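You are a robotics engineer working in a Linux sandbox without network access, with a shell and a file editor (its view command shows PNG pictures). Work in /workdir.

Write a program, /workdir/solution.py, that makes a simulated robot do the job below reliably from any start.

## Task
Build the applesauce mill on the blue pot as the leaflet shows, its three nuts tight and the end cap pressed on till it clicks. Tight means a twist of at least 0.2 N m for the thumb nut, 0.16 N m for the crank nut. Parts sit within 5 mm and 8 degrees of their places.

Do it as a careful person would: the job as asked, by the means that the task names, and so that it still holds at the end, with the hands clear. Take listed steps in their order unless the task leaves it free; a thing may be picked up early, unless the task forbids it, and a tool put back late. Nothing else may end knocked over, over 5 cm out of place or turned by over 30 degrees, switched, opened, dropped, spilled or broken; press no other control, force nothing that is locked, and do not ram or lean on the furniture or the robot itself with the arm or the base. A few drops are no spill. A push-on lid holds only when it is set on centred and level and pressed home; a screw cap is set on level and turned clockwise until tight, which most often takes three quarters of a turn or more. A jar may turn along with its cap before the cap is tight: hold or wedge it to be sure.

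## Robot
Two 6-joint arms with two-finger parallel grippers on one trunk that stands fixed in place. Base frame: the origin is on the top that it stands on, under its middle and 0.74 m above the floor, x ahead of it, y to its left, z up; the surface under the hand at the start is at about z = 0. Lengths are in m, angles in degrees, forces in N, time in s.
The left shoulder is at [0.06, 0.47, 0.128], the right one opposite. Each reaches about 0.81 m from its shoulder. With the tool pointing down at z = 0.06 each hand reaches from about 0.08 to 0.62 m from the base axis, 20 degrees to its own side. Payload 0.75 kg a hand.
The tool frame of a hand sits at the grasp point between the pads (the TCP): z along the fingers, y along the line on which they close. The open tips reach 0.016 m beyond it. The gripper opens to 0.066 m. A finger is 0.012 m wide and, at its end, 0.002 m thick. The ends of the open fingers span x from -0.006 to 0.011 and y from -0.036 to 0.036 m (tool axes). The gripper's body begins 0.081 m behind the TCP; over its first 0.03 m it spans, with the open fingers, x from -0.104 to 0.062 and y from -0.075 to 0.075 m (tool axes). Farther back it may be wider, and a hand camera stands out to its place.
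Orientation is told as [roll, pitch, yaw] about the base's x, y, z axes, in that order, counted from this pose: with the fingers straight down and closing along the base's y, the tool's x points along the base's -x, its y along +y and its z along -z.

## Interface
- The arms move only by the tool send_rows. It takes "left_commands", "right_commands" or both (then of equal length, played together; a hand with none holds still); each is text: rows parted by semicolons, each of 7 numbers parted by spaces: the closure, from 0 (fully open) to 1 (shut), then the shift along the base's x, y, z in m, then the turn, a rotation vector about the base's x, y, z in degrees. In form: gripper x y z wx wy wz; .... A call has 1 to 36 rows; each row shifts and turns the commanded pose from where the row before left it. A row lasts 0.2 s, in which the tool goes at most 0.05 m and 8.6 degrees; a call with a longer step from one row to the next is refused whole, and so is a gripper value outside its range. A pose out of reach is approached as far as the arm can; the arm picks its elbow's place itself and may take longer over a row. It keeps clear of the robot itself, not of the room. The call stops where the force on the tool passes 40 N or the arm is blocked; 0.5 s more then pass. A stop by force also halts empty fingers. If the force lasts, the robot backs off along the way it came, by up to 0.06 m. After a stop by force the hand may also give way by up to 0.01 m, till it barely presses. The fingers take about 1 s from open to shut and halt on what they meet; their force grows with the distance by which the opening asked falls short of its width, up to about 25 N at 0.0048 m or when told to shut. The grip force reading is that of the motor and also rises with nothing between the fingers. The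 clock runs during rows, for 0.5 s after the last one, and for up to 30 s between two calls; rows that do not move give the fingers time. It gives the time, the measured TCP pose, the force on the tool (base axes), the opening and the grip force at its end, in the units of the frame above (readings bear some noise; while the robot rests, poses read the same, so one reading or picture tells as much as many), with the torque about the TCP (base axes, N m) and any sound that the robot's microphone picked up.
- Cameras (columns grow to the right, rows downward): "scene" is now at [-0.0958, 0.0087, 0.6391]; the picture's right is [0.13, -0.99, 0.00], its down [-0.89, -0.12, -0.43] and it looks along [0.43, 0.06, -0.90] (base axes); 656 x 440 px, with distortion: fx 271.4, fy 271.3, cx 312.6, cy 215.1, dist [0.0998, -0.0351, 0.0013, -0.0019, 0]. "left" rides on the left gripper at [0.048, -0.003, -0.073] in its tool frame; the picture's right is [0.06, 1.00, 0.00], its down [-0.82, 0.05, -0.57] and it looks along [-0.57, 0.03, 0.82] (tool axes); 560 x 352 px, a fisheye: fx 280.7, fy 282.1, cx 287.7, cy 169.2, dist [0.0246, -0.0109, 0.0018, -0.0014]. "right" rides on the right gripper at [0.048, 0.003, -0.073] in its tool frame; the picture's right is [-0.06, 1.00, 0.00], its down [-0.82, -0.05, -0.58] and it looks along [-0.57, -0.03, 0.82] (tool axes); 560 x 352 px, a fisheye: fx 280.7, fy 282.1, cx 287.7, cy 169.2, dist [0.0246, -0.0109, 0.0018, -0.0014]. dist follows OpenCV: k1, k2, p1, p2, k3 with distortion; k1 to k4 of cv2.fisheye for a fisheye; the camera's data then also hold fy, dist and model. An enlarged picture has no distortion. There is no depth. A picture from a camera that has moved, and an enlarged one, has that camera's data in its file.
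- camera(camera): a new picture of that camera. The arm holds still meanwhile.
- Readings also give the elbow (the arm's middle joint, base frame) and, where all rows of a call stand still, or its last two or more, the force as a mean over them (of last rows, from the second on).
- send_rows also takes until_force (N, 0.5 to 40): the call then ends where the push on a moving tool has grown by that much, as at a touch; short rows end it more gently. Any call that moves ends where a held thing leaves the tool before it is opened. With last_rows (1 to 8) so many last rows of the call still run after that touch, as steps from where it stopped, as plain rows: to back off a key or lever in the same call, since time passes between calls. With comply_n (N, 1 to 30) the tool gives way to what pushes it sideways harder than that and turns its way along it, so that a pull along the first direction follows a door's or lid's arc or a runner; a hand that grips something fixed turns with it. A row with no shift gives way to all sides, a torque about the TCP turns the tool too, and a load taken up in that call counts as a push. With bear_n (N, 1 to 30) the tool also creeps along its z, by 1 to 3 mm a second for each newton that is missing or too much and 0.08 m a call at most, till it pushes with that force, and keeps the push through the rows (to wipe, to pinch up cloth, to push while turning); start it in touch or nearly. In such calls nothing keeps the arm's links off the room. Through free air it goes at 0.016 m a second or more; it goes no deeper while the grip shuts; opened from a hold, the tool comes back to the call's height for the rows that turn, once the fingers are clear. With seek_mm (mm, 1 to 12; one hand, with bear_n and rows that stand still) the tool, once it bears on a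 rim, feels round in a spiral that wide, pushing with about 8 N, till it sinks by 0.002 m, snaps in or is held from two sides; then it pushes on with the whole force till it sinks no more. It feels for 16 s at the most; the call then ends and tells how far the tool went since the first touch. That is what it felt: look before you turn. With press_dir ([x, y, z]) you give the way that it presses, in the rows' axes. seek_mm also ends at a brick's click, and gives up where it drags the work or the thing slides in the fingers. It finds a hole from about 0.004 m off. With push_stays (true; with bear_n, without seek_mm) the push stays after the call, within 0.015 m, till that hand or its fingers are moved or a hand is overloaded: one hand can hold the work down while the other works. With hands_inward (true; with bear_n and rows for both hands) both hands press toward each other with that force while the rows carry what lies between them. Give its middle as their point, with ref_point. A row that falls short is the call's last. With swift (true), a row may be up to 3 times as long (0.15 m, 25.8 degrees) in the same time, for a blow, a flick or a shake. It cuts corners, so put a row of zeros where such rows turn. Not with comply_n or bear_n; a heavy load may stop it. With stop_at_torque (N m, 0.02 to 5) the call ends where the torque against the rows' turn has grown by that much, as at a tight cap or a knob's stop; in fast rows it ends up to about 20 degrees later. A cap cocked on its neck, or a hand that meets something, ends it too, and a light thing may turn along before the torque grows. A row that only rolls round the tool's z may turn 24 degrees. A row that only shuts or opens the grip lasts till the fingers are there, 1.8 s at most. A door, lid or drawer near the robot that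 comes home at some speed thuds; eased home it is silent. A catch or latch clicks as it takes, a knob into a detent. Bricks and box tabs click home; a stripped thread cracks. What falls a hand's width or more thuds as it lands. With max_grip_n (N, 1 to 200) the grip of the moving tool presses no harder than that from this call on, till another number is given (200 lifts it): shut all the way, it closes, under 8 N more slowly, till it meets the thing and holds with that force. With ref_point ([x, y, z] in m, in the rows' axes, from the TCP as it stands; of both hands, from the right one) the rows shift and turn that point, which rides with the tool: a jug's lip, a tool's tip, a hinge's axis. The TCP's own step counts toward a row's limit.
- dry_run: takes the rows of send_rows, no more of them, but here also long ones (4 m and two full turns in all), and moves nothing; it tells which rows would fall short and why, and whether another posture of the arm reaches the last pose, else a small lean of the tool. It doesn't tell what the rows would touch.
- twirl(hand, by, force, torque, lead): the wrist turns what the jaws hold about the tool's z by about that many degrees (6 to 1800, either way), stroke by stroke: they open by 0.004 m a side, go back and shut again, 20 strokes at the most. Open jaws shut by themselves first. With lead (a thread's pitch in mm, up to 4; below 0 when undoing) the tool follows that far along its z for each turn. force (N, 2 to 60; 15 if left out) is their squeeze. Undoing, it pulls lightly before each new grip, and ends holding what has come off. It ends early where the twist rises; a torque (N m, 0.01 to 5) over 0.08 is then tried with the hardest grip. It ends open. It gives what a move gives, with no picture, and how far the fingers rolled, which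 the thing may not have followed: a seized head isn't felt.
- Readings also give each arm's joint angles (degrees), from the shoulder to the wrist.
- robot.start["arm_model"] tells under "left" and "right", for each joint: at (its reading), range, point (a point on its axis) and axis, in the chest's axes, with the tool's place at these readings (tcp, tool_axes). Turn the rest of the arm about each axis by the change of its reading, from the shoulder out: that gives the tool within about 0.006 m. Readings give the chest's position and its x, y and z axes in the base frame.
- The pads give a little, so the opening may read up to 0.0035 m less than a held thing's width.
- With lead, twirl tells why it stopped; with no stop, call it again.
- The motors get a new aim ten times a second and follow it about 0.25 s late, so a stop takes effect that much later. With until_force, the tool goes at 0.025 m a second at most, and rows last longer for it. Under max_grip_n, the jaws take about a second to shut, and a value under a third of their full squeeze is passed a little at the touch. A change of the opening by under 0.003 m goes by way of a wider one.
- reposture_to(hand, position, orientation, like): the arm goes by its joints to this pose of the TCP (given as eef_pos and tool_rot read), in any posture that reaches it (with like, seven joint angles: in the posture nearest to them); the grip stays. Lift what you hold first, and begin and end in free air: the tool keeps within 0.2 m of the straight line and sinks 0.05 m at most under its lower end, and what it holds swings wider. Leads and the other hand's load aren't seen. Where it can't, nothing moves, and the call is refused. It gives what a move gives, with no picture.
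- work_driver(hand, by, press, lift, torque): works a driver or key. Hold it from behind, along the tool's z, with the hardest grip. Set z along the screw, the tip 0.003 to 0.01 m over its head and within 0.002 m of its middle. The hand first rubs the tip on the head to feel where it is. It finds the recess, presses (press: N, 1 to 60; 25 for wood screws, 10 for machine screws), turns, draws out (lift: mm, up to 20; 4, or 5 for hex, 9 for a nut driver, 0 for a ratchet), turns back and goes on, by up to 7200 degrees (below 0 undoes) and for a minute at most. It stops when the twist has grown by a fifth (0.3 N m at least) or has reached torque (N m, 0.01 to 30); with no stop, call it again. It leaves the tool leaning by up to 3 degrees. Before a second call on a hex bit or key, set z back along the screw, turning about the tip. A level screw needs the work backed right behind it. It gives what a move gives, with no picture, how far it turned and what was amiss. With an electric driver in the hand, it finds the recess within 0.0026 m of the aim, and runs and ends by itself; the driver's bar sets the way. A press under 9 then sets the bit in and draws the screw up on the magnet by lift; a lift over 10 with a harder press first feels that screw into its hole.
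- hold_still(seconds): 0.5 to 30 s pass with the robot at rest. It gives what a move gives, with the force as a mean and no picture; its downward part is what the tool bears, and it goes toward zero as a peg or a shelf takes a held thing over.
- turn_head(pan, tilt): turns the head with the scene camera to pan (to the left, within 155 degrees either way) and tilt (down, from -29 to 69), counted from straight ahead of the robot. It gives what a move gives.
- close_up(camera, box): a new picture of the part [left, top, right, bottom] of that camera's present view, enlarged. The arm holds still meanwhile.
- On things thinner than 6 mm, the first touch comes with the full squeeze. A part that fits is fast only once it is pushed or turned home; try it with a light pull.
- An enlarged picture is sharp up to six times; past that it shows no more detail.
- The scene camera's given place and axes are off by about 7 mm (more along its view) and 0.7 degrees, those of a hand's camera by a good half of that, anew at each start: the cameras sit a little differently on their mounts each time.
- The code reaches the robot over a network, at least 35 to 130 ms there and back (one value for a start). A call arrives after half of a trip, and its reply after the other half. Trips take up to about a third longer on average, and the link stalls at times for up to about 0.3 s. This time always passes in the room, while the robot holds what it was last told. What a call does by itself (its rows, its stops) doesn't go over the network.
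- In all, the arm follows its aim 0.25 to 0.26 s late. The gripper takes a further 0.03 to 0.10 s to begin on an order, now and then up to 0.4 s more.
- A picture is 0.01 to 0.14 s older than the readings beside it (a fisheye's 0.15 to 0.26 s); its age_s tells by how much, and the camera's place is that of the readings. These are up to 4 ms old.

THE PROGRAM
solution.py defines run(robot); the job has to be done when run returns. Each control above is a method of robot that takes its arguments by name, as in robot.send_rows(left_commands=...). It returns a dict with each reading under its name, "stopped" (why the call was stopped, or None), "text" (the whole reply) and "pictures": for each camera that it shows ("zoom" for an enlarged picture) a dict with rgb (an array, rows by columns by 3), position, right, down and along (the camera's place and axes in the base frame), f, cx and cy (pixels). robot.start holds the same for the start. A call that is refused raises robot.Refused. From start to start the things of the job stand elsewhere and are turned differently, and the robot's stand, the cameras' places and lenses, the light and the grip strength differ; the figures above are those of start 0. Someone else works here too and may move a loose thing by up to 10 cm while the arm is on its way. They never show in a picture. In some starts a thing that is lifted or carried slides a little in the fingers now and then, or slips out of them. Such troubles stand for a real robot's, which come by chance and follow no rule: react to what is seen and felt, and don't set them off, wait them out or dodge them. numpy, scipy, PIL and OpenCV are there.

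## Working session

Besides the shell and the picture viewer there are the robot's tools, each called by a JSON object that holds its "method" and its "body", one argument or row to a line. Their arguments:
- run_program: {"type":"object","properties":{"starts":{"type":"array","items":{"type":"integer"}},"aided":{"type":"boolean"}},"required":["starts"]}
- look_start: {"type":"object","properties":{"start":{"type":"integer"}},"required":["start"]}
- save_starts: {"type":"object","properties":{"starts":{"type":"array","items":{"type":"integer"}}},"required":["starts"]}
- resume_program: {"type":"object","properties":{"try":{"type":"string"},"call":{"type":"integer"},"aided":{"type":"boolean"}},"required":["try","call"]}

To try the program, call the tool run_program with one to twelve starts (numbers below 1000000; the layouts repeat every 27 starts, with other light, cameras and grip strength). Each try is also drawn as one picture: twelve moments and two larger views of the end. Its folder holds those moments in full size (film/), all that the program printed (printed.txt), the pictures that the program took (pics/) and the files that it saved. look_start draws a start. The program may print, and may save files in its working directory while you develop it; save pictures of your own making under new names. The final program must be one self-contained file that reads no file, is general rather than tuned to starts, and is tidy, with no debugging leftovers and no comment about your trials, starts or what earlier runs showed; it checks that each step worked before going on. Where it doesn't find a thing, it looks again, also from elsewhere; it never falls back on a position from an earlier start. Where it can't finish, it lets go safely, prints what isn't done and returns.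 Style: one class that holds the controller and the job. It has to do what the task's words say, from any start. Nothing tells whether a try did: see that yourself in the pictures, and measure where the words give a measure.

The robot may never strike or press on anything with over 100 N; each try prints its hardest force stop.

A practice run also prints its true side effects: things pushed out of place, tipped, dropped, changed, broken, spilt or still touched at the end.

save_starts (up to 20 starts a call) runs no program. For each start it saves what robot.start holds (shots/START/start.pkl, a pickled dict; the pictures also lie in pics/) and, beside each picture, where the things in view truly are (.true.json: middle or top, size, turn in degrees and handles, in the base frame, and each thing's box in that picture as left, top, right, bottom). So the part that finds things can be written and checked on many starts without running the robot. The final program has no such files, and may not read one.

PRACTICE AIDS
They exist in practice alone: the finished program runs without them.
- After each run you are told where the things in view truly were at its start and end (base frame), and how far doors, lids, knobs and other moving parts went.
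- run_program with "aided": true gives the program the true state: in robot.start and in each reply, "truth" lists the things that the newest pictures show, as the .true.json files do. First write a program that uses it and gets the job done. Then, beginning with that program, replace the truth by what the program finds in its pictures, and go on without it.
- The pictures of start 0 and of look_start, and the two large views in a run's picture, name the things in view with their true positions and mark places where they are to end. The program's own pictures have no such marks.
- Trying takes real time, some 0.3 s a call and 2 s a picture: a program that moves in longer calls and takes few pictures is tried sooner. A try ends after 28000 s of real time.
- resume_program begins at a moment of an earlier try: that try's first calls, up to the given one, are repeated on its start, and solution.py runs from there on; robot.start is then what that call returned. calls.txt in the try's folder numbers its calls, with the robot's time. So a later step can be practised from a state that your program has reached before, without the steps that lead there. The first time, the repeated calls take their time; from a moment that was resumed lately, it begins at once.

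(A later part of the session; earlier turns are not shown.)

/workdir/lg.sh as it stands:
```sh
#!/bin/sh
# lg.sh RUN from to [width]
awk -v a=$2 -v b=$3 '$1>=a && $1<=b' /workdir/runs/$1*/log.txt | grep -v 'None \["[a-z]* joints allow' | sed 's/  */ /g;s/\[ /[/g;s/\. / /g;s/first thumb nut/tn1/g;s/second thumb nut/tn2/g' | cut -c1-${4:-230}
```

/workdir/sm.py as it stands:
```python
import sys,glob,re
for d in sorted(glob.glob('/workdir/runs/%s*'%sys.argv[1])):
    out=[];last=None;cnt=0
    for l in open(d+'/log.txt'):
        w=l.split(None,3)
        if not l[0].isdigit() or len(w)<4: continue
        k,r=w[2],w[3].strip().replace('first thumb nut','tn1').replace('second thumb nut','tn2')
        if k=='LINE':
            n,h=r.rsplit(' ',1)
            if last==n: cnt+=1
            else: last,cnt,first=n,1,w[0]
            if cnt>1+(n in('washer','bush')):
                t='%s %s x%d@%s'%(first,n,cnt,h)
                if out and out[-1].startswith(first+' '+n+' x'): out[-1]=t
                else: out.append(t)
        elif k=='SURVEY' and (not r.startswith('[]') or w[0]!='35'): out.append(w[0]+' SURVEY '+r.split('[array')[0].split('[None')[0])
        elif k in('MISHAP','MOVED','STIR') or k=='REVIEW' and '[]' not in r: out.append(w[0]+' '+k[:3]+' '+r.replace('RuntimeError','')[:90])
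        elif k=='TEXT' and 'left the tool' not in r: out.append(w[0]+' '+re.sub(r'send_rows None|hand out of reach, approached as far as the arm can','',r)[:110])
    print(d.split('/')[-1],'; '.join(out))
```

```bash
cd /workdir && cat src/60_job.py
```

```text
    # ---- Handling ----

    def travel(self, hand, goal):
        self.droop[hand] *= 0.5
        self.follow(hand, self.route(hand, goal), rest=4)

    def park(self, hand):
        side = np.sign(self.shoulder[hand][1])
        goal = self.tool_at(self.shoulder[hand] + (0.2, 0.12 * side, 0.13), 31 * side)
        if norm(step_between(self.where(hand), goal)[:3]) > 0.05:
            self.travel(hand, goal)
            self.reset_aim(hand)

    def park_both(self):
        for hand in self.HANDS:
            self.park(hand)

    def other(self, hand):
        return self.HANDS[hand == 'left']

    def use(self, hand):
        self.park(self.other(hand))

    def open_to(self, hand, opening):
        self.closure[hand] = max(0.0, 1 - opening / self.WIDEST)

    def learn_mount(self, hand):
        """The fingers show how the camera sits on the hand."""
        camera, corners = hand + ' camera', list(itertools.product((-0.03, 0.03), (-0.05, 0.05), (0, 0.02)))
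        picture, fits = self.take(camera, moved(self.where(hand), corners)), []
        for offset in itertools.product((0, -0.008, 0.008), repeat=3):
            self.add_frame(camera, hand, self.given_mount[hand] @ shift(*offset), spread(5, 0.4))
            found = self.fit(picture, hand, self.where(hand, camera), self.doubt(hand, camera))
            fits.append((found, self.local[camera]))
        found, self.local[camera] = max(fits, key=lambda fit: fit[0]['quality'] if fit[0] else 0)
        if not found or found['quality'] < 0.85 - 0.04 * self.setbacks:
            raise Mishap(f'the {hand} camera does not show the fingers plainly')
        self.learn(hand, camera, found['information'], found['pull'])

    def settle(self, hand, goal, tolerance, tries=3, free=True):
        for _ in range(tries):
            if norm(step_between(self.where(hand), goal)[:3] * (1, 1, 0.7)) < tolerance:
                break
            self.follow(hand, self.line(self.where(hand), goal, 0.01), free, rest=1)

    def near(self, name, distance):
        """The thing and the things round it, the large ones first."""
        names = [n for n in self.things() if n in ('pot', 'holder', *self.PARTS)
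                 and norm((self.where(n) - self.where(name))[:2, 3]) < distance]
        return sorted(names, key=lambda n: -len(self.skins[n]))

    def drawn_up(self, hand, tool, height):
        """The tool drawn up by a height, within the plane between its fingers."""
        way = (0, 0, 1) - tool[2, 1] * tool[:3, 1]
        return self.raised(hand, shift(*way[:2] * height / way[2]) @ tool, tool[2, 3] + height)

    def headroom(self, name, grasp):
        """How far the open fingers have to rise from a grasp to be clear of the part."""
        points = (self.skins[name] - moved(grasp, self.PAD)) @ self.where(name)[:3, :3].T
        return points[norm(points[:, :2], axis=1) < 0.02, 2].max(initial=0) + 0.012

    def withdraw(self, hand):
        """Draws the hand up till its fingers and its load are clear of all that is under them."""
        tool = self.where(hand)
        points = moved(tool, np.vstack([self.load(hand), self.skin(self.shape(hand)[:6], 0.006)]))
        rise = (np.maximum(self.relief()[2][self.cells(points)], 0) - points[:, 2]).max() + 0.015
        if rise > 0:
            self.follow(hand, self.line(tool, self.drawn_up(hand, tool, rise), 0.007))

    def pick(self, hand, name, grasp):
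        clear = self.headroom(name, grasp)

        def over(height):
            return self.drawn_up(hand, self.where(name) @ grasp, height)

        def check(*view):
            if not self.look(hand + ' camera', name, *view)[name]:
                self.lose(name)
                raise Mishap(f'the {name} is not where it was')

        self.use(hand)
        self.open_to(hand, self.WIDEST)
        self.travel(hand, self.raised(hand, over(clear + 0.01) @ shift(z=-0.05)))
        self.loosen(self.chain(name)[-1], 0.03 * self.leeway(self.chain(name)[-1]))
        check(0.04, self.near(name, 0.12))
        self.open_to(hand, self.gap(name))
        self.follow(hand, self.line(self.where(hand), over(clear + 0.003), 0.015), rest=3)
        check()
        self.settle(hand, over(clear - 0.003), 0.003, 2)
        self.settle(hand, over(0.002), 0.001, 1)
        self.settle(hand, over(0), 0.001, 2, free=False)
        self.closure[hand] = 1.0
        self.send(hand, [])
        self.origin[name] = self.where(name)
        self.attach(name, hand)
        turn = 2 if self.PARTS[name].period else 0
        self.loosen(name, spread((0.7, 1.5, 0.7), (2, 2, turn)), grasp @ shift(*self.PAD))
        tool = self.where(hand)
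        self.follow(hand, self.line(tool, self.raised(hand, tool, tool[2, 3] + 0.028), 0.007), rest=3)
        if self.empty(hand) or not self.look(hand + ' camera', name)[name]:
            raise Mishap(f'the {name} is not in the fingers')
        self.leave_base(hand)
        self.withdraw(hand)

    def leave_base(self, hand):
        """Draws a wide load away from the arm's own base, which it would brush as it rises."""
        tool = self.where(hand)
        outward = (moved(tool, self.load(hand)) - self.shoulder[hand])[:, :2]
        lack = 0.135 - norm(outward, axis=1).min()
        if lack > 0.01:
            self.follow(hand, self.line(tool, shift(*lack * unit(outward.mean(0)), lack / 3) @ tool, 0.01))

    def empty(self, hand):
        return self.opening[hand] < 0.0008

    def release(self, hand, name, parent):
        rise = self.headroom(name, self.where(hand, name)) + 0.02
        self.relax(hand)
        self.open_to(hand, self.gap(name))
        self.attach(name, parent)
        self.send(hand, [], rest=1)
        self.follow(hand, self.line(self.where(hand), self.drawn_up(hand, self.where(hand), rise), 0.01), rest=3)

    def mill(self):
        return [name for name in ('pot', *self.PARTS) if name in self.local and 'pot' in self.chain(name)]

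    def unsettle(self):
        """Work on the mill shifts its parts within their play."""
        self.loosen('pot', spread((1, 1, 0), (0, 0, 0.2)))
        for name in self.mill()[1:]:
            part, T = self.PARTS[name], self.local[name]
            play = dict(collar=1, bowl=0.8, sieve=0.7, spring=1.2, grip=0.5).get(name, 0.3)
            turn = dict(bowl=2, spindle=5, paddle=2.5, bar=0.3, crank=2.5).get(name, 0.1)
            tilt = dict(spindle=1.2, paddle=1.5, washer=2, bush=1, crank=2, grip=1, cap=2).get(name, 0.2)
            kept = np.array([name in ('collar', 'bowl', 'sieve')] * 2 + [name in (*self.TORQUES, 'cap')])
            heading = bearing(T[:, 0])
            heading -= wrapped(heading, 180) * (name == 'bar')
            rest = pose((0, 0, heading), np.where(kept, T[:3, 3], np.multiply(part.seat, MM)))
            if name == 'spindle' and 'bush' not in self.mill():
                rest[:3, :3] = T[:3, :3]
            elif name == 'crank':
                # The crank hangs down toward its pin till its nut draws it straight.
                rest = rest @ pose((0, np.interp(self.thread['crank nut'], (0, 2), (2.7, 9.5)), 0))
            self.add_frame(name, part.base, rest, spread((play, play, 1 if kept[2] else 0.4), (tilt, tilt, turn)))

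    def carrying(self, hand, name, height):
        """The tool's pose that puts the held part at a height in mm over its seat."""
        return self.where('seat') @ shift(z=height * MM) @ self.where(hand, name)

    def offset(self, name):
        """Where the part is, counted from its seat: three lengths in mm and three angles."""
        return step_between(np.eye(4), self.where(name, 'seat')) / (MM, MM, MM, 1, 1, 1)

    def landmarks(self):
        """The parts of the mill whose edges are plain enough to steer by, the plainest first."""
        names = set(self.mill()) - ({'collar', 'sieve', 'spring'} if 'paddle' in self.mill() else set())
        return sorted(names, key=lambda n: (n != 'bar', n == 'pot', -len(self.skins[n])))

    def watch(self, hand, name, margin):
        if self.parent[name] == hand:
            self.loosen(name, self.leeway(name) * 0.003)
        landmarks = [n for n in self.landmarks() if n != 'pot' or 'bar' not in self.mill()]
        return self.look(hand + ' camera', name, margin, landmarks)

    def view_share(self, hand, tool, points):
        """The share of these points that the hand's camera would see from a pose, past the fingers and their load."""
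        camera, points = hand + ' camera', moved(self.where(hand) @ inv(tool), points)
        pixels = self.project(self.lens[camera], moved(inv(self.where(camera)), points))
        others = [name for name in (*self.HANDS, *self.things()) if hand not in self.chain(name)]
        return (self.inside(self.lens[camera], pixels) & self.in_sight(points, camera, others)).mean()

    def vantage(self, hand, name, height, thrift):
        """The pose near the one over the seat in which the part hides least of what it is to go on."""
        part, relief, load = self.PARTS[name], self.relief()[[2, 2, 2, 3, 4]], self.load(hand)
        points = self.skins[part.base]
        nearby = norm((points - np.multiply(part.seat, MM))[:, :2], axis=1) < 0.1
        points = points[nearby & (points[:, 2] > points[:, 2].max() - 0.012)]
        points = moved(self.where(part.base), self.random.choice(points, 150)) + self.random.normal(0, 0.002, (150, 3))
        over, views = self.carrying(hand, name, height), []
        for distance, a in [(0, 0), *itertools.product((0.012, 0.022, 0.04, 0.06), range(0, 360, 45))]:
            tool = self.raised(hand, shift(*spin(a + bearing(over[:, 1]))[:2, 0] * distance) @ over)
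            views.append((self.view_share(hand, tool, points) - thrift * distance
                          - 0.004 * self.strain(hand, tool, self.opening[hand], 0, relief, load), tool))
        return max(views, key=lambda view: view[0])[1]

    def sight(self, hand, name):
        """Holds the part near its place and looks at both."""
        entry = self.PARTS[name].entry
        self.travel(hand, self.vantage(hand, name, entry + 30, 4))
        self.unsettle()
        views = [self.watch(hand, name, 0.08)]
        self.follow(hand, self.line(self.where(hand), self.vantage(hand, name, entry + 16, 12), 0.01))
        views += [self.look('scene camera', name, 0.04, self.landmarks()), self.watch(hand, name, 0.045)]
        for thing in (name, self.landmarks()[0], *({self.PARTS[name].base} - {'spindle', 'bowl'})):
            if self.empty(hand) or not any(view[thing] for view in views):
                raise Mishap(f'the {thing} is not where it should be')
        if self.joint_room(self.posture(hand, self.as_read(hand, self.carrying(hand, name, entry + 8))))[3:].min() < -2:
            raise Mishap(f'the {name} sits askew in the fingers')

    def line_up(self, hand, name, height):
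        """Brings the part exactly over its seat, just above a height."""
        for above in (10, 7, 5, 3.5, 2.5, 2, 2):
            self.follow(hand, self.line(self.where(hand), self.carrying(hand, name, height + above), 0.008), rest=1)
            offset = self.offset(name)
            if above < 6 and norm(offset[:2]) + abs(offset[5]) * (name == 'bar') < 0.6:
                break

    def sink(self, hand, name, end):
        """Lowers the part toward a height over its seat, till it is there or sinks no more."""
        for stride in itertools.chain((5, 7), itertools.repeat(9)):
            height = self.offset(name)[2]
            goal = max(height - stride, end - 3)
            self.follow(hand, self.line(self.where(hand), self.carrying(hand, name, goal), 0.0046), False, rest=1)
            now = self.offset(name)[2]
            if now < end + 0.7 or (now > height - 1.5 and stride > 5) or self.clicked:
                return

    def stir(self, hand, name):
        """Rubs the part round on the rim that it has caught on, till it sinks into the hole. Tells whether it did."""
        height = self.offset(name)[2]
        tool = self.carrying(hand, name, height - 3.5)
        for radius in (0.8, 1.3, 1.9, 2.6):
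            self.follow(hand, [shift(*spin(a)[:2, 0] * radius * MM) @ tool for a in range(0, 360, 30)], False, rest=0)
            if self.offset(name)[2] < height - 1.5:
                return True
        return False

    def press(self):
        """Presses the held cap down on the pin, no harder than it takes to hear it click."""
        start, down = self.where('left'), -self.where('crank')[:3, 2]
        for depth in range(3, 16 + 2 * self.setbacks, 2):
            if not self.clicked and step_between(start, self.where('left'))[2] > -0.006:
                self.follow('left', [shift(*down * depth * MM) @ start], False, rest=1)

    def insert(self, hand, name, height, end):
        """Lowers the held part from a height over its seat. Where it catches, it is lifted and tried a little aside."""
        entry = self.PARTS[name].entry
        for attempt in range(12):
            if attempt % 3 == 0 and height > entry - 3:
                self.sight(hand, name)
            seat, size = self.local['seat'], np.sqrt(attempt // 2 * (1 + self.setbacks))
            turn = size * (-1) ** attempt * {'bar': 0.3, 'paddle': 3.5, 'crank': 3.5}.get(name, 0)
            self.local['seat'] = seat @ spin(137 * attempt) @ shift(0.6 * size * MM) @ spin(turn - 137 * attempt)
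            self.line_up(hand, name, height)
            self.sink(hand, name, end)
            self.local['seat'] = seat
            if name == 'bush' and end + 3.5 < self.offset(name)[2] < 12 and self.stir(hand, name):
                self.sink(hand, name, end)
            if name == 'cap' and self.offset(name)[2] < 4.5:
                self.press()
            self.unsettle()
            if self.clicked:
                return
            if not (self.watch(hand, name, 0.04)[name] or self.watch(hand, name, 0.03)[name]):
                raise Mishap(f'the {name} has shifted in the fingers')
            *aside, height = self.offset(name)[:3]
            if name == 'cap' or norm(aside) > 8 or height < end - 8:
                height = max(height, entry)
            elif height < end + min(3.5, (entry + attempt) / 3):
                return
            if name in self.TORQUES and lean(self.local[name]) < 165:
                raise Mishap(f'the {name} has tipped in the fingers')
            lift = shift(z=(height + 8 - self.offset(name)[2]) * MM)
            self.follow(hand, self.line(self.where(hand), lift @ self.where(hand), 0.004), False, rest=1)
        raise Mishap(f'the {name} does not go onto its seat')

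    def seats(self, name):
        """The poses on its base that a part may take."""
        part = self.PARTS[name]
        seat = shift(*np.multiply(part.seat, MM))
        if name == 'bowl':
            seat = seat @ spin(self.outward('pot') + 90 - self.heading('collar'))
        elif name == 'crank':
            seat = seat @ spin(90 * round((self.heading('paddle') - self.heading('spindle')) / 90))
        step = 15 if not part.period or name == 'spindle' else 90 if name == 'paddle' else 180
< truncated lines 277-341 >
...do that."""
        tilts, spots = (47, -42, 60, 75, -75, 90, -90, 105, -105, 120, -120, 135, -135), self.relay_spot(name)[:48:6]
        for angle in (0, *self.TOPPLED.get(name, ()))[name == 'spindle':]:
            stance, turns = self.resting(name, angle), (0, 20, -20) if angle else range(0, 360, 20)
            places = [pose((0, 0, turn + bearing(self.shoulder['left'] - spot[:3, 3])), spot[:3, 3]) @ stance
                      for spot in spots for turn in turns]
            cost, hand, grasp, place = min((self.best_move(hand, name, [self.where(name)], places, 0.03, tilts)
                                            for hand in self.HANDS), key=lambda move: move[0])
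            if cost < np.inf:
                self.pick(hand, name, grasp)
                return self.set_down(hand, name, place)
        raise Mishap(f'no hand can set the {name} upright')

    def make_room(self):
        """Sets those parts aside that the finished mill would keep the hands from."""
        for name in [name for name in self.near('pot', 0.25) if name in list(self.PARTS)[2:]]:
            self.add_frame('finished mill', 'pot', np.eye(4), spread(0, 0))
            relief = self.relief(but=[name, 'bowl'])
            self.forget('finished mill')
            picks = [self.options(hand, name, [self.where(name)], 0.03, self.TILTS, relief) for hand in self.HANDS]
            if min(cost for cost, _, _ in itertools.chain(*picks)) > 18:
                self.relay(name)

    def tilts(self, name):
        """The tilts with which a part may be fitted: a nut is held upright, ready to be turned."""
        return self.TILTS[:1 if name in self.TORQUES else None]

    def fetch(self, name):
        """Gets the part into the hand that is to fit it, if need be by way of the table's middle. Gives that hand."""
        part = self.PARTS[name]
        hands, rise = self.HANDS if name in ('collar', 'bowl', 'spindle') else ['left'], (part.entry + 12) * MM
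        if self.parent[name] in self.HANDS:
            hand, relief = self.parent[name], self.relief()
            seat = min(self.seats(name), key=lambda seat: self.strain(
                hand, self.where(part.base) @ seat @ self.where(hand, name), self.gap(name), rise, relief))
            self.add_frame('seat', part.base, seat, spread(0, 0))
            return hand
        relayed = False
        for moves_left in range(4, -1, -1):
            ends = [self.where(part.base) @ seat for seat in self.seats(name)]
            moves = [self.best_move(hand, name, [self.where(name)], ends, rise, self.tilts(name)) for hand in hands]
            cost, hand, grasp, end = min(moves, key=lambda move: move[0])
            easy = cost < np.inf and (len(hands) == 2 or (lean(grasp) > 160 and cost < 60))
            if easy or relayed or not moves_left:
                break
            if self.toppled(name):
                self.stand_up(name)
            else:
                self.relay(name, ends)
                relayed = True
        if cost == np.inf:
            raise Mishap(f'no hand can bring the {name} to the mill')
        self.add_frame('seat', part.base, inv(self.where(part.base)) @ end, spread(0, 0))
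        self.pick(hand, name, grasp)
        return hand

    def add_part(self, name):
        for thing in ('pot', name):
            if thing not in self.local:
                self.locate(thing)
        if name in self.mill():
            return self.inspect(name, again=True)
        hand, height = self.fetch(name), self.PARTS[name].entry
        self.clicked = False
        if name in ('washer', 'bush'):
            # Once they are on the spindle, these parts draw it to the middle, where the bar's hole is.
            self.insert(hand, name, height, 13)
            self.attach('seat', 'bar' if name == 'bush' else 'bowl')
            seat, height = spin(bearing(self.local['seat'][:, 0])) @ shift(z=self.local['seat'][2, 3]), 10
            self.add_frame('seat', self.parent['seat'], seat, spread(0, 0))
        self.insert(hand, name, height, self.THREAD if name in self.TORQUES else 2 * (name == 'bush'))
        self.release(hand, name, self.PARTS[name].base)
        self.unsettle()
        self.loosen(name, spread(1, 1.5))
        self.inspect(name, self.watch(hand, name, 0.04)[name])

    def inspect(self, name, seen=False, again=False):
        """Makes sure that a part which has been let go sits in its place."""
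        proud = name in (*self.TORQUES, 'cap')
        if not (seen and proud):
            self.park_both()
            seen = self.look('scene camera', name, 0.05, self.landmarks())[name] is not False or seen
        if not seen:
            if again:
                self.lose(name)
            raise Mishap(f'the {name} is not on the mill')
        x, y, z = self.local[name][:3, 3] / MM - self.PARTS[name].seat
        if np.hypot(x, y) > (4 if name == 'collar' else 7) or not -8 < z < (13 if proud else 6.5):
            self.attach(name, None)
            raise Mishap(f'the {name} does not sit right')
        self.unsettle()

    # ---- Turning things about their axes, with the left hand upright ----

    def grip_on_axis(self, name, pads, roll):
        """Grips a part of the mill at a height in mm, with the last joint at an angle and the arm relaxed."""
        def over(height):
            point = moved(self.where(name), (0, 0, (pads + height) * MM))
            return self.tool_at(point, self.outward(name) - roll) @ shift(self.PAD[0])

        self.open_to('left', self.gap(name) + 0.002)
        if norm(step_between(self.where('left'), over(0))[:2]) > 0.01:
            self.travel('left', self.raised('left', over(40)))
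        else:
            self.roll('left', self.posture('left', self.as_read('left', over(0)))[5] - self.aim['left'][5], 23)
        if step_between(over(0), self.where('left'))[2] > 0.012:
            self.watch('left', name, 0.04)
            self.settle('left', over(18), 0.002)
            self.settle('left', over(6), 0.002)
        self.unsettle()
        if not self.watch('left', name, 0.03)[name]:
            raise Mishap(f'the {name} is not between the fingers')
        self.settle('left', over(0), 0.001)
        self.closure['left'] = 1.0
        self.relax('left')
        if self.empty('left'):
            raise Mishap(f'the fingers miss the {name}')

    def let_go(self, name, rise=0.0):
        self.relax('left')
        self.open_to('left', self.gap(name) + 0.002)
        self.send('left', [], rest=1)
        if rise:
            self.follow('left', self.line(self.where('left'), self.drawn_up('left', self.where('left'), rise), 0.01))

    def revolve(self, name, heading):
        """Turns the bar with the bowl, or the crank by its nut, to a heading."""
        handle, base = 'crank nut' if name == 'crank' else name, self.PARTS[name].base
        for _ in range(4):
            angle = wrapped(heading - self.heading(name))
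            if abs(angle) < (2.5 if name == 'bar' else 4.5) + self.setbacks:
                return
            self.use('left')
            roll = np.clip(angle / 2 + wrapped(self.outward(name) - self.heading(name) - angle / 2, 180), -160, 160)
            self.grip_on_axis(handle, self.PARTS[handle].pads[0] + 1, roll)
            angle = roll - np.clip(roll - wrapped(heading - self.heading(name)), -160, 160)
            self.roll('left', -angle, 5)
            self.local[base] = self.local[base] @ spin(angle)
            self.let_go(handle, 0.04)
            self.unsettle()
            self.watch('left', name, 0.04)
        raise Mishap(f'the {name} does not turn')

    def align(self, name):
        """Turns the bar, or the crank, into line with the pot's handles, as the leaflet draws them."""
        if name == 'bar':
            self.park_both()
            self.unsettle()
            self.look('scene camera', 'pot', 0.03, self.landmarks())
        near, line = (self.heading('bar'), 'pot') if name == 'bar' else (self.outward('bar') + 180, 'bar')
        self.revolve(name, near + wrapped(self.heading(line) - near, 180))

    def pin_hold(self):
        """How the right hand stops the crank: nearly level, under the left hand, with the pin between its fingers."""
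        return self.tool_at((0.054, 0, 0.03), 180, 80)

    def hold_crank(self):
        relief, axis = self.relief(but=['crank']), shift(*self.where('crank')[:3, 3])

        def strain(heading):
            tools = [axis @ spin(heading) @ self.pin_hold() @ shift(z=-back) for back in (0, 0.06)]
            return sum(min(self.strain('right', tool, 0.03, 0.04, relief), 500) for tool in tools)

        self.revolve('crank', min(range(0, 360, 5), key=strain))
        self.use('right')
        self.open_to('right', 0.05)
        self.travel('right', shift(z=0.015) @ self.where('crank') @ self.pin_hold() @ shift(z=-0.05))
        for back in (0.025, 0):
            self.watch('right', 'crank', 0.05)
            self.settle('right', self.where('crank') @ self.pin_hold() @ shift(z=-back), 0.002)
        self.open_to('right', 0.011)
        self.send('right', [], rest=1)

    def free_crank(self):
        self.use('right')
        self.open_to('right', 0.04)
        self.send('right', [], rest=1)
        self.follow('right', self.line(self.where('right'), self.where('right') @ shift(z=-0.06), 0.01))

    def screw_down(self, name):
        """Runs a nut down in long strokes, then turns it step by step till it is tight, and keeps hold of it.

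        It aims well above the torque that is asked for, and gives up some of that margin if the fingers keep slipping.
        """
        part, goal, idle = self.PARTS[name], self.TORQUES[name] + self.SPARE_TORQUES[name], [0.05]
        for _ in range(14):
            self.grip_on_axis(name, 9 - 0.4 * self.thread[name], -150)
            height = min(self.thread[name], self.local[name][2, 3] / MM - part.seat[2] + 1.2)
            turned, torque = np.clip(360 * (height - 0.6), 0, 300), 0
            self.thread[name] = max(height - 300 / 360, 0)
            if turned:
                idle.append(self.roll('left', turned, 18))
            while turned < 300 and self.opening['left'] > (part.width - 2.5) * MM:
                step = np.clip(60 * (goal - torque), 2.5, 15)
                turned, torque = turned + step, self.roll('left', step, 8) - np.median(idle)
                if torque > goal:
                    torque = np.mean([self.roll('left', 0, 1) for _ in range(2)]) - np.median(idle)
                    if torque > goal:
                        self.thread[name] = 0
                        return
                    goal = max(goal - 0.01, self.TORQUES[name] + 0.04)
            self.let_go(name)
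        raise Mishap(f'the {name} does not get tight')

    def tighten(self, name):
        if name == 'crank nut':
            self.hold_crank()
        self.screw_down(name)
        if name == 'crank nut':
            self.roll('left', -self.CRANK_PLAY, 5)
        self.let_go(name, 0.04)
        self.unsettle()
        self.watch('left', name, 0.05)
        if name == 'crank nut':
            self.free_crank()

    def secure_cap(self):
        """Presses the cap once more if it has sprung off its catch."""
        if self.setbacks and not self.clicked:
            self.add_part('cap')
        if not self.clicked:
            self.grip_on_axis('cap', 7, wrapped(self.outward('cap') - self.heading('crank'), 180))
            self.press()
            self.let_go('cap', 0.04)
            self.unsettle()
            self.watch('left', 'cap', 0.06)
        if not self.clicked:
            raise Mishap('the cap does not click')

    # ---- The job ----

    def recover(self, for_good=False):
        """After a mishap: gets the hands clear, looks at everything afresh, and puts back what is still held."""
        self.note(self.robot.hold_still(seconds=1))
        for hand in self.HANDS:
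            if self.held(hand) and self.empty(hand):
                self.lose(self.held(hand)[0])
            self.droop[hand][:] = 0
            self.aim[hand] = self.aim[hand] - self.lead(hand)
            if not self.held(hand):
                self.open_to(hand, self.opening[hand] + 0.012)
                self.send(hand, [])
            self.reset_aim(hand)
            self.withdraw(hand)
            self.park(hand)
        if 'scene camera' in self.local:
            self.review()
        if len(self.mill()) > 1:
            self.unsettle()
            top = self.mill()[:3][-1]
            shifts = [shift(x, y) for x, y in itertools.product(np.arange(-0.1, 0.11, 0.04), repeat=2)]
            picture = self.take('scene camera', self.around(top, 0.1))
            self.refind(picture, top, 'pot', shifts, spread((15, 15, 0), (0, 0, 5)))
            self.look('scene camera', top, 0.04, self.landmarks())
        for hand in self.HANDS:
            for name in self.held(hand):
                if for_good or name not in ('collar', 'spindle') or self.setbacks > 2:
                    self.put_back(hand, name)

    def persist(self, step, *arguments):
        """Does a step, and after a mishap does it over. Tells whether it got done."""
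        for self.setbacks in range(6):
            try:
                if self.setbacks:
                    self.recover()
                step(*arguments)
                return True
            except Exception as problem:
                self.report(problem)
        return False

    @staticmethod
    def report(problem):
        print(f'Setback: {problem}.')

    def steps(self):
        """The job's steps, each as a description, a method and its arguments."""
        yield 'find the parts', self.survey
        for name in self.PARTS:
            yield f'fit the {name}', self.add_part, name
            if name == 'collar':
                yield 'make room round the pot', self.make_room
            if name in self.TORQUES:
                yield f'tighten the {name}', self.tighten, name
            if name == 'second thumb nut':
                yield "line the bar up with the pot's handles", self.align, 'bar'
            if name == 'crank nut':
                yield 'line the crank up with the bar', self.align, 'crank'
        yield 'press the cap on', self.secure_cap
        yield 'leave the crank in line with the bar', self.align, 'crank'

    def build(self):
        steps, undone = list(self.steps()), []
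        while steps:
            description, step, *arguments = steps.pop(0)
            if not self.persist(step, *arguments):
                undone.append(description)
                self.persist(self.recover, True)
                if step not in (self.align, self.make_room):
                    undone, steps = undone + [later[0] for later in steps], []
        for hand in self.HANDS:
            self.persist(self.park, hand)
        print('Not done: ' + '; '.join(undone) + '.' if undone else 'The mill is built.')


def run(robot):
    MillBuilder(robot).build()
```

```bash
cd /workdir && sed -n 268,345p src/60_job.py
```

```text
    def seats(self, name):
        """The poses on its base that a part may take."""
        part = self.PARTS[name]
        seat = shift(*np.multiply(part.seat, MM))
        if name == 'bowl':
            seat = seat @ spin(self.outward('pot') + 90 - self.heading('collar'))
        elif name == 'crank':
            seat = seat @ spin(90 * round((self.heading('paddle') - self.heading('spindle')) / 90))
        step = 15 if not part.period or name == 'spindle' else 90 if name == 'paddle' else 180
        return [seat @ spin(a) for a in range(0, 360, step)]

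    def heading(self, name):
        return bearing(self.where(name)[:, 0])

    def outward(self, name):
        """The bearing of a thing from the left shoulder."""
        return bearing(self.where(name)[:3, 3] - self.shoulder['left'])

    def relay_spot(self, name):
        """A free place on the table that both hands reach, and the part's turn there."""
        heights, best = self.relief(but=[name])[0], []
        free, tall, known = (cv2.distanceTransform(mask.astype(np.uint8), cv2.DIST_L2, 5) * self.CELL
                             for mask in (heights < 0, heights < 0.06, self.unknown == 0))
        for x, y, a in itertools.product(np.arange(0.08, 0.45, 0.015), np.arange(-0.2, 0.2, 0.015),
                                         range(0, self.PARTS[name].period or 1, 30)):
            place = pose((0, 0, a), (x, y, 0))
            cells = self.cells(moved(place, self.skins[name][::9]))
            reach = {hand: norm((place[:3, 3] - self.shoulder[hand])[:2]) for hand in self.HANDS}
            if free[cells].min() > 0.012:
                room = min(free[cells].min(), known[cells].min() + 0.01, 0.04)
                room += 0.3 * min(tall[self.cells(place[None, :3, 3])][0], 0.1)
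                stretch = max(0, reach['left'] - 0.55) + 0.3 * max(0, reach['right'] - 0.55)
                best.append((room - stretch, len(best), place))
        return [place for _, _, place in sorted(best, reverse=True)]

    def set_down(self, hand, name, place):
        self.travel(hand, shift(z=0.025) @ place @ self.where(hand, name))
        self.look(hand + ' camera', name)
        for z in (0.006, -0.003):
            goal = shift(z=z) @ place @ self.where(hand, name)
            self.follow(hand, self.line(self.where(hand), goal, 0.005), z > 0, rest=1)
        self.release(hand, name, None)
        place = stepped(place, step_between(place, self.where(name)) * (1, 1, 0, 0, 0, 1))
        self.add_frame(name, None, place, self.level(name, (2, 2, 0.2), (0.3, 0.3, 2)))

    def put_back(self, hand, name):
        """Sets a part down where the hand can, however it holds it, and leaves it to be found afresh."""
        places, relief, period = [self.origin[name]], self.relief(), self.PARTS[name].period
        if name != 'spindle':
            places = [place for place in places if place[2, 3] < 0.03 and self.vacant(name, place)]
            places += self.relay_spot(name)[:60:4]
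            places = [place @ spin(a) for place in places for a in range(0, 360, period or 30)]
        self.origin[name] = min(places, key=lambda place: self.strain(
            hand, place @ self.where(hand, name), self.gap(name), 0.03, relief))
        self.set_down(hand, name, self.origin[name])
        self.park(hand)
        self.forget(name)

    def relay(self, name, ends=None):
        """Puts a part down in the table's middle, where the left hand can take it on to one of the ends."""
        part, moves = self.PARTS[name], [(np.inf, None, None, None)]
        tilts, rise = np.add(self.TILTS, 5 * (self.setbacks % 3)), (part.entry + 12) * MM
        for place in self.relay_spot(name)[:40:4] if name != 'spindle' else ():
            places = [place @ spin(a) for a in range(0, 360, part.period or 15)]
            onward = self.best_move('left', name, [place], ends or places, rise, self.tilts(name)[:2])[0]
            moves += [(move[0] + onward, *move[1:]) for move in
                      (self.best_move(hand, name, [self.where(name)], places, 0.03, tilts) for hand in self.HANDS)]
        cost, hand, grasp, place = min(moves, key=lambda move: move[0])
        if cost < np.inf:
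            self.pick(hand, name, grasp)
            self.set_down(hand, name, place)

    def stand_up(self, name):
        """Sets a part that has fallen over upright, or else lays it down so that the next move can do that."""
        tilts, spots = (47, -42, 60, 75, -75, 90, -90, 105, -105, 120, -120, 135, -135), self.relay_spot(name)[:48:6]
        for angle in (0, *self.TOPPLED.get(name, ()))[name == 'spindle':]:
            stance, turns = self.resting(name, angle), (0, 20, -20) if angle else range(0, 360, 20)
            places = [pose((0, 0, turn + bearing(self.shoulder['left'] - spot[:3, 3])), spot[:3, 3]) @ stance
```

```bash
cd /workdir && python3 sm.py 039_start283 | cut -c1-220 | tail -30; echo; python3 sm.py 039_start296 | cut -c1-220 | tail -30
```

```text
039_start283 180 spindle x2@12.0; 718 STI False; 699 bush x3@7.1; 728 STI True; 824 MIS ('the crank nut is not on the mill'); 838 MIS ('the crank nut is not on the mill'); 941 MIS ('no hand can set the crank nut upright'

039_start296 824 MIS ('the crank nut is not between the fingers'); 847 MIS ('the crank nut is not between the fingers'); 873 MIS ('the crank nut is not between the fingers'); 899 MIS ('the crank nut is not between the fi
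```

```bash
cd /workdir && ./lg.sh 039_start283 790 826 260
```

```text
791 1171 mv l 31 err [-0.5 0.3 -0.2] lead [-0.2 1.1 0.4 0.1 -0.2 0 ] F [0.6, -5.0, 5.1] op 0.0661
792 1171 PIC 792 left crank nut q0.58 s0.7 n190
793 1173 mv l 4 err [0.2 0.6 0.9] lead [-0.1 1.1 -0 -0 0.1 -0 ] F [-1.5, 8.7, 1.3] op 0.0399
794 1173 PIC 794 left crank nut q0.60 s0.5 n402
795 1174 mv l 1 err [-0.1 -0.1 -0.1] lead [-0.1 1.1 0.1 -0.1 0.2 0.1] F [0.3, -2.3, 4.0] op 0.0399
796 1175 mv l 2 err [-0.8 0.4 -1.8] lead [0 0.7 0.4 0.1 -0.2 -0.1] F [1.0, -3.2, 4.8] op 0.0399
798 1179 mv l 4 err [0.4 0.8 -7.7] lead [-0 -1.1 -0.4 0 0.2 -0.1] F [-0.7, 0.3, -6.6] op 0.0266
799 1179 PIC 799 left crank nut q0.67 s0.8 n375
799 1179 HELD crank nut [-1.43 0.02 -0.91 -0.06 -0.82 0.03] 0.0266
799 1179 SAVE held crank nut wall 2269
800 1183 mv l 10 err [-0.2 0.1 -0.3] lead [0.2 -0.9 0.3 -0 -0.1 0.1] F [6.1, -14.5, 4.8] op 0.0262 off [-0.3 -11.9 40.7 0.1 -0 -0.1]
801 1183 REFIND crank [-0 0 0.] 1.3s
801 1183 PIC 801 left bar q0.81 s1.2 n104; bowl q0.86 s2.6 n169; paddle q0.78 s2.3 n33; crank* q0.58 s1.9 n178; spindle q0.48 s0.8 n20; bush q0.70 s2.6 n46; tn2 q0.59 s0.3 n37; crank nut q0.76 s2.0 n84
801 1183 off [1.16 -11.62 40.66 -0.13 0.29 -1.47]
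802 1186 mv l 2 err [0.1 1.5 0.3] lead [-0 0.4 -0.1 0.1 0.1 -0.1] F [2.7, -8.3, 5.1] op 0.0262 off [7.9 -7.2 27.4 -0.3 0.1 0.2]
803 1186 PIC 803 scene bar q0.77 s0.8 n400; bowl q0.88 s1.0 n148; paddle q0.51 s2.3 n26; crank q0.73 s2.1 n204; spindle! q0.32 s3.8 n38; bush! q0.63 s6.8 n101; tn1 q0.66 s3.4 n26; tn2 q0.72 s1.6 n42
803 1186 off [8.1 -7.22 26.83 -0.27 0.06 0.45]
804 1186 PIC 804 left bar q0.79 s1.4 n101; bowl q0.75 s1.5 n208; paddle q0.49 s2.4 n35; crank q0.73 s1.8 n307; spindle! q0.26 s0.9 n24; bush q0.51 s1.1 n88; tn2 q0.75 s0.7 n38; crank nut q0.62 s0.5 n146
804 1186 off [8.43 -7.07 26.09 0.03 0.11 0.96]
804 1186 LINE crank nut 11
805 1188 mv l 2 err [0.5 0.7 -0.4] lead [-0.1 -0.9 0.4 -0 -0.2 0.1] F [6.6, -13.3, 5.1] op 0.0262 off [0.1 0.9 20.5 0.3 0.1 0 ]
806 1189 mv l 1 err [-0.2 0.2 0.3] lead [-0.1 -0.9 0.4 -0.1 -0.1 0.1] F [7.6, -13.5, 4.4] op 0.0262 off [-0.3 0.2 18.3 0.2 0.1 -0 ]
807 1190 mv l 1 err [0.4 -0.7 -0.6] lead [0.1 -0.9 0.3 -0.1 0.1 0.1] F [5.5, -13.8, 4.9] op 0.0262 off [0.7 -0.5 15.4 -0.1 -0.2 0 ]
808 1191 mv l 1 err [0.4 0.4 -0.6] lead [0.1 -0.8 0.2 -0.1 0.2 0.1] F [5.1, -10.7, 2.6] op 0.0262 off [0.2 0.6 13.9 0.1 -0.1 0 ]
809 1192 mv l 1 err [0.5 0.4 0 ] lead [0.1 -0.5 -0 -0.1 0.1 0 ] F [6.1, -11.8, 4.8] op 0.0262 off [0.3 0.6 13.5 0.1 -0.1 0 ]
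810 1193 mv l 1 err [-0.8 0.3 0.4] lead [-0.1 -0 -0.2 0.1 0.1 -0.1] F [0.1, -1.7, -0.9] op 0.0262 off [-0.9 -0.2 13.4 -0.3 0.1 -0 ]
811 1194 mv l 1 err [0.3 0.4 0.5] lead [-0.2 0.9 -0.4 0.1 0.2 -0.1] F [-0.5, 4.2, -1.5] op 0.0262 off [0.1 0.4 13.5 -0.1 -0.1 -0 ]
812 1195 mv l 2 err [-0.2 -0.1 2.1] lead [-0.2 1 0.7 0.2 -0.4 -0.2] F [2.7, -5.1, 9.5] op 0.0262 off [-0.1 -0.2 10.6 -0.1 -0 -0.1]
813 1196 mv l 2 err [0.1 -0.7 5.2] lead [-0.2 1.2 1 0.3 -0.4 -0.3] F [5.7, -8.3, 16.2] op 0.0262 off [0.5 -0.7 8.8 -0.5 -0.4 -0.1]
814 1198 mv l 2 err [-0.3 0.3 3.5] lead [-0.2 1.3 0.6 0.2 -0.4 -0.3] F [2.6, -4.1, 10.2] op 0.0255 off [-0.3 0.1 6.6 -0.3 -0.2 -0.1]
815 1198 PIC 815 left bar q0.81 s0.5 n186; bowl q0.85 s2.1 n152; paddle q0.52 s1.6 n63; crank q0.80 s3.3 n101; bush q0.80 s3.6 n80; tn2 q0.63 s0.8 n68; crank nut! q0.23 s2.4 n150
816 1198 PIC 816 left crank nut q0.43 s1.3 n46
816 1198 off [-4.54 3.22 7.62 -1.6 -2.89 0.36]
819 1202 mv l 5 err [-0.8 0.9 2.4] lead [-0.1 0.9 -0.4 0.1 0.2 0.1] F [-6.3, 11.7, -6.7] op 0.0403 off [-5 2.6 8 -1.8 -2.8 0.4]
820 1202 PIC 820 left bar q0.75 s1.0 n373; bowl q0.83 s2.4 n187; paddle q0.72 s2.5 n50; crank q0.80 s3.0 n196; bush q0.76 s2.6 n109; tn2 q0.66 s1.3 n87; crank nut! q0.26 s4.3 n180
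821 1202 PIC 821 left crank nut! q0.24 s3.9 n91
821 1202 off [0 0 7.99 0 0 0.46]
822 1209 mv l 22 err [-0.3 0.1 -0.8] lead [0 -0.6 0.4 0 -0.1 -0 ] F [6.8, 3.6, 5.2] op 0.0403 off [0 0 8 0 0 0.5]
824 1210 PIC 824 scene bar q0.74 s0.9 n397; bowl q0.95 s1.7 n285; paddle q0.58 s2.9 n116; crank q0.77 s1.8 n280; bush q0.90 s2.1 n97; tn1 q0.61 s1.2 n34; tn2 q0.60 s1.9 n48; crank nut! q0.14 s3.2 n173
824 1210 off [0 0 7.99 -0 -0 0.46]
824 1210 MISHAP RuntimeError('the crank nut is not on the mill')
824 1210 SAVE mishap 824 wall 2339
```

```bash
cd /workdir && ./lg.sh 039_start296 765 826 260
```

```text
765 1141 mv l 1 err [0 0.9 -3.8] lead [-0.2 -1.1 -0.1 0.1 -0.1 -0.1] F [10.6, -10.6, 3.1] op 0.0256 off [-1 0.1 14.2 -0.3 0.4 -0 ]
766 1142 mv l 1 err [-1.3 -0.1 -1.6] lead [-0 -1.1 0.4 0.1 -0.2 -0.1] F [14.4, -17.8, 8.5] op 0.0256 off [-0.3 -1.4 14.4 -0.3 0.5 -0.1]
767 1143 mv l 1 err [0.1 -0.6 -0.8] lead [0.2 -1.1 0.4 -0.1 -0.1 -0 ] F [14.8, -18.2, 7.7] op 0.0256 off [0.5 -0 13.7 -0.1 0.2 0.1]
768 1144 mv l 2 err [-0.4 0.3 1.2] lead [0.2 -0.6 -0.2 -0.1 0.4 0.2] F [14.6, -17.4, 6.9] op 0.0256 off [-0.2 -0.3 9.9 0.2 -0.3 0.1]
769 1145 mv l 2 err [0.2 -0.3 2.9] lead [0.1 0.7 0.1 -0 0.4 -0.1] F [10.7, -13.6, 13.2] op 0.0255 off [0.5 0.2 5.9 0.3 -0.7 -0.1]
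770 1145 PIC 770 left bar q0.94 s1.0 n173; bowl q0.96 s1.5 n182; paddle q0.76 s1.2 n80; crank q0.80 s1.5 n183; bush q0.84 s1.0 n56; crank nut q0.76 s1.4 n159
770 1145 off [-1.04 0.23 6.95 0.61 -1.29 0.02]
773 1150 mv l 5 err [-0.6 0.6 3.4] lead [-0.1 1.1 -0.4 -0.1 0.1 0.1] F [-14.4, 16.4, -11.7] op 0.0405 off [-0.6 -0.4 7.6 0.7 -1.7 -0 ]
774 1150 PIC 774 left bar q0.93 s1.2 n261; bowl q0.87 s1.4 n179; paddle q0.84 s0.9 n96; crank q0.81 s1.7 n190; bush q0.86 s0.9 n94; tn2 q0.62 s1.4 n50; crank nut q0.60 s1.4 n205
774 1150 off [-0.58 -0.51 6.23 -0.32 -0.69 -0.07]
774 1150 TRUE pot [0.38, 0.069, 0.04] yaw 21.0 tilt 0 [0.0, 0.08] | est [381.8 75.5 -0.1] yaw 20.7 tilt 0.1
774 1150 TRUE collar [0.381, 0.069, 0.083] yaw 20.0 tilt 0 [0.074, 0.092] | est [384.7 75.4 73.4] yaw 110.7 tilt 0.1
774 1150 TRUE bowl [0.383, 0.069, 0.125] yaw -160.0 tilt 0 [0.074, 0.175] | est [383.8 75.4 73.4] yaw 21.0 tilt 0.1
774 1150 TRUE sieve [0.382, 0.068, 0.089] yaw 88.0 tilt 0 [0.078, 0.1] | est [383.3 74.8 77.4] yaw 5.9 tilt 0.1
774 1150 TRUE spindle [0.382, 0.069, 0.139] yaw -51.0 tilt 1 [0.084, 0.194] | est [383.3 74.8 83.4] yaw 37.0 tilt 0.1
774 1150 TRUE paddle [0.382, 0.068, 0.102] yaw -54.0 tilt 0 [0.082, 0.122] | est [383.3 74.8 81.4] yaw 125.1 tilt 0.1
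774 1150 TRUE spring [0.382, 0.069, 0.134] yaw 118.0 tilt 0 [0.122, 0.145] | est [383.2 74.8 121.4] yaw 68.6 tilt 0.1
774 1150 TRUE washer [0.382, 0.069, 0.149] yaw 146.0 tilt 0 [0.145, 0.152] | est [383.2 74.9 144.4] yaw 6.9 tilt 0.1
774 1150 TRUE bar [0.383, 0.069, 0.158] yaw 20.0 tilt 0 [0.153, 0.163] | est [383.7 75.5 153.4] yaw -159.0 tilt 0.1
774 1150 TRUE bush [0.382, 0.069, 0.163] yaw -67.0 tilt 1 [0.154, 0.172] | est [383.2 74.9 153.9] yaw 22.3 tilt 0.1
774 1150 TRUE crank [0.361, 0.096, 0.193] yaw 129.0 tilt 10 [0.161, 0.225] | est [383.2 74.9 172.4] yaw 128.9 tilt 9.6
774 1150 TRUE tn1 [0.298, 0.038, 0.17] yaw -166.0 tilt 0 [0.163, 0.177] | est [467.8 107.7 163.9] yaw -68.8 tilt 0.1
774 1150 TRUE tn1 [0.467, 0.1, 0.17] yaw -63.0 tilt 0 [0.163, 0.177] | est [467.8 107.7 163.9] yaw -68.8 tilt 0.1
774 1150 TRUE crank nut [0.382, 0.07, 0.196] yaw 157.0 tilt 1 [0.188, 0.204] | est [383.1 74.9 188.2] yaw -83.0 tilt 0.1
774 1150 SAVE tighten crank nut wall 2259
774 1150 SAVE revolve crank wall 2259
774 1150 REVOLVE crank 129 295
775 1153 roll -77 to -2 T -0.01 lead [-0.1 0.5 0.4 0.1 -0.3 -0.6] 0.0426 rel 0 base -51 play 0 tilt 10
776 1153 PIC 776 left bar q0.86 s3.0 n289; bowl q0.94 s1.6 n201; paddle q0.82 s1.9 n95; crank q0.88 s4.2 n145; bush q0.70 s2.1 n80; crank nut q0.61 s2.7 n206
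777 1155 mv l 3 err [0.1 0.2 -3.1] lead [-0.1 1 -0.1 -0 0.1 -0 ] F [-10.3, 13.8, -7.7] op 0.0426
778 1156 mv l 1 err [0.7 -1.6 -0.8] lead [0 0.5 0 -0.1 0.2 -0.1] F [-1.6, 1.2, -0.2] op 0.0426
779 1157 mv l 2 err [-0.2 -0.6 -3.1] lead [0.2 -1.1 0.2 -0.1 -0 -0.1] F [14.7, -18.7, 8.3] op 0.0426
780 1158 mv l 1 err [0.6 0.9 -1.4] lead [0.1 -1.1 -0.4 -0 0.2 -0 ] F [1.8, -2.9, -4.2] op 0.0426
781 1158 PIC 781 left bar q0.84 s2.3 n261; bowl q0.89 s1.7 n134; paddle q0.80 s2.4 n76; crank q0.78 s3.2 n167; bush q0.73 s2.9 n100; crank nut q0.58 s3.5 n255
782 1160 mv l 1 err [0.3 -0.2 -0.5] lead [-0.2 -1.1 0.4 0 -0.1 0 ] F [15.3, -18.0, 7.0] op 0.0426
784 1169 roll -160 to -163 T -0.06 lead [0 0.1 0 0.1 0.1 -0 ] 0.0251 rel 215 base -40 play 0 tilt 10
787 1173 mv l 5 err [-1.1 0.5 3.6] lead [0.1 1.1 0 0.1 -0.2 0.1] F [-13.9, 15.3, -10.7] op 0.0421
788 1173 REFIND crank [0 0 -152.] 2.0s
788 1173 PIC 788 left bar q0.93 s3.0 n302; bowl q0.72 s3.5 n178; paddle q0.63 s4.0 n59; bush q0.80 s1.5 n55; crank nut q0.62 s3.3 n196; crank q0.77 s1.2 n248
789 1177 roll 152 to -11 T 0.06 lead [0.1 0.5 0.6 -0.2 -0.2 0.5] 0.0421 rel 219 base -44 play 0 tilt 11
790 1177 PIC 790 left bar q0.92 s5.5 n306; bowl q0.94 s5.0 n174; paddle q0.90 s1.5 n100; crank q0.76 s1.6 n175; bush q0.59 s1.7 n72; crank nut* q0.67 s0.9 n207
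791 1179 mv l 3 err [-0.8 -0.2 -0.9] lead [0 -1 0.3 -0.1 -0.2 0.1] F [15.1, -19.2, 7.8] op 0.0421
792 1180 mv l 2 err [-0.1 -1 -0.1] lead [0.2 -1.1 0.4 -0.1 -0.1 0.1] F [14.5, -18.6, 7.8] op 0.0421
793 1180 PIC 793 left bar q0.81 s3.4 n255; bowl q0.91 s2.4 n121; paddle q0.83 s1.6 n71; crank q0.74 s0.9 n129; bush q0.77 s3.0 n87; crank nut q0.62 s2.2 n265
794 1182 mv l 1 err [1.2 0.6 -0.7] lead [0 -0.9 -0.1 0 0.1 -0 ] F [13.3, -17.4, 7.3] op 0.0421
795 1183 mv l 1 err [0.8 0.4 -0.6] lead [-0.2 0.1 -0.4 -0.1 0.2 -0 ] F [8.0, -9.4, 3.6] op 0.0421
797 1191 roll -152 to -162 T -0.00 lead [0 0 0 0.3 0 -0.2] 0.0252 rel 74 base -44 play 0 tilt 11
800 1195 mv l 5 err [-1.3 1.1 3.9] lead [0.1 1.1 -0.4 0.1 0.2 0.1] F [-13.2, 16.1, -11.9] op 0.0421
801 1195 REFIND crank [-0 -0 -143.] 1.8s
801 1195 PIC 801 left bar q0.92 s2.8 n302; bowl q0.74 s3.2 n171; paddle q0.59 s3.9 n66; bush q0.74 s1.4 n57; crank nut q0.58 s2.2 n196; crank q0.76 s2.1 n243
802 1199 roll 152 to -10 T 0.00 lead [0.1 0.3 0.8 -0.1 -0.4 0.7] 0.0421 rel 75 base -44 play 0 tilt 11
803 1199 PIC 803 left bar q0.92 s3.5 n310; bowl q0.94 s2.4 n182; paddle q0.90 s1.6 n95; crank* q0.86 s2.6 n120; bush q0.70 s3.0 n87; crank nut* q0.66 s0.9 n210
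804 1201 mv l 3 err [0.8 0.2 -2.9] lead [0 -1.1 -0.2 -0.1 0.1 0.1] F [15.6, -18.4, 9.1] op 0.0421
805 1202 mv l 1 err [0.3 0.6 0.1] lead [0.2 -0.7 -0.4 -0.1 0.2 -0 ] F [-2.5, 4.3, -6.3] op 0.0421
806 1204 mv l 2 err [-0.4 -0.1 2 ] lead [0.1 -1.1 0.4 0.1 -0.2 -0.1] F [12.3, -17.3, 7.0] op 0.0421
807 1204 PIC 807 left bar q0.84 s2.2 n252; bowl q0.92 s1.2 n120; paddle q0.80 s1.1 n87; crank q0.61 s2.1 n140; bush q0.77 s1.9 n94; crank nut q0.60 s2.0 n259
808 1205 mv l 1 err [-0.6 -0.7 -2.7] lead [-0.1 -1 -0.2 0.1 0.2 -0.1] F [14.3, -17.6, 7.5] op 0.0421
809 1206 mv l 1 err [-0.4 -0.2 -2.4] lead [0.2 -0.8 -0.4 0.1 0.1 0.1] F [3.3, -5.3, -1.8] op 0.0421
810 1207 mv l 1 err [-0.3 0.9 3.6] lead [0.1 -0.1 0 0.1 -0.1 -0 ] F [0.2, -0.9, -2.7] op 0.0421
812 1215 roll -152 to -162 T -0.01 lead [-0.1 0 0.9 0.4 -0.8 -0.5] 0.027 rel 284 base -44 play 0 tilt 11
815 1219 mv l 5 err [-1 0.7 3.5] lead [0.1 1 -0.4 0.1 0.1 -0 ] F [-13.7, 16.1, -11.2] op 0.042
816 1219 REFIND crank [-0 0 0.] 1.7s
816 1219 PIC 816 left bar q0.91 s3.1 n298; bowl q0.67 s3.1 n164; paddle q0.65 s3.3 n72; crank nut! q0.30 s2.2 n194; crank! q0.29 s0.9 n95
817 1219 PIC 817 left crank! q0.15 s1.0 n149
818 1228 mv l 25 err [1.3 -2 -5.4] lead [-0.1 0.6 -0.2 -0.1 0.2 0.1] F [6.2, -9.0, 7.3] op 0.042
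819 1228 REFIND crank [0 -0 0.] 1.7s
819 1228 PIC 819 left bar q0.75 s1.2 n307; bowl q0.86 s2.6 n242; paddle! q0.14 s0.4 n88; crank! q0.11 s1.7 n237; bush q0.57 s2.2 n99; tn2 q0.79 s0.9 n20; crank nut! q0.18 s1.8 n178
820 1228 PIC 820 left crank nut! q0.17 s1.6 n88
821 1232 mv l 2 err [0.2 0 -2.6] lead [0.2 -0.9 -0.4 -0.1 0.1 -0.1] F [15.4, -18.7, 8.7] op 0.042
822 1233 mv l 1 err [-0.4 0.9 -1.7] lead [0.2 -1 0 -0.1 -0.1 -0.1] F [15.8, -18.8, 7.7] op 0.042
823 1233 REFIND crank [0 0 0.] 2.0s
823 1233 PIC 823 left bar q0.66 s1.9 n286; bowl q0.77 s0.8 n120; paddle! q0.30 s1.9 n122; crank! q0.12 s1.5 n293; bush q0.48 s1.7 n142; crank nut! q0.14 s0.7 n227
824 1233 PIC 824 left crank nut! q0.19 s1.8 n90
824 1233 MISHAP RuntimeError('the crank nut is not between the fingers')
824 1233 SAVE mishap 824 wall 2450
```

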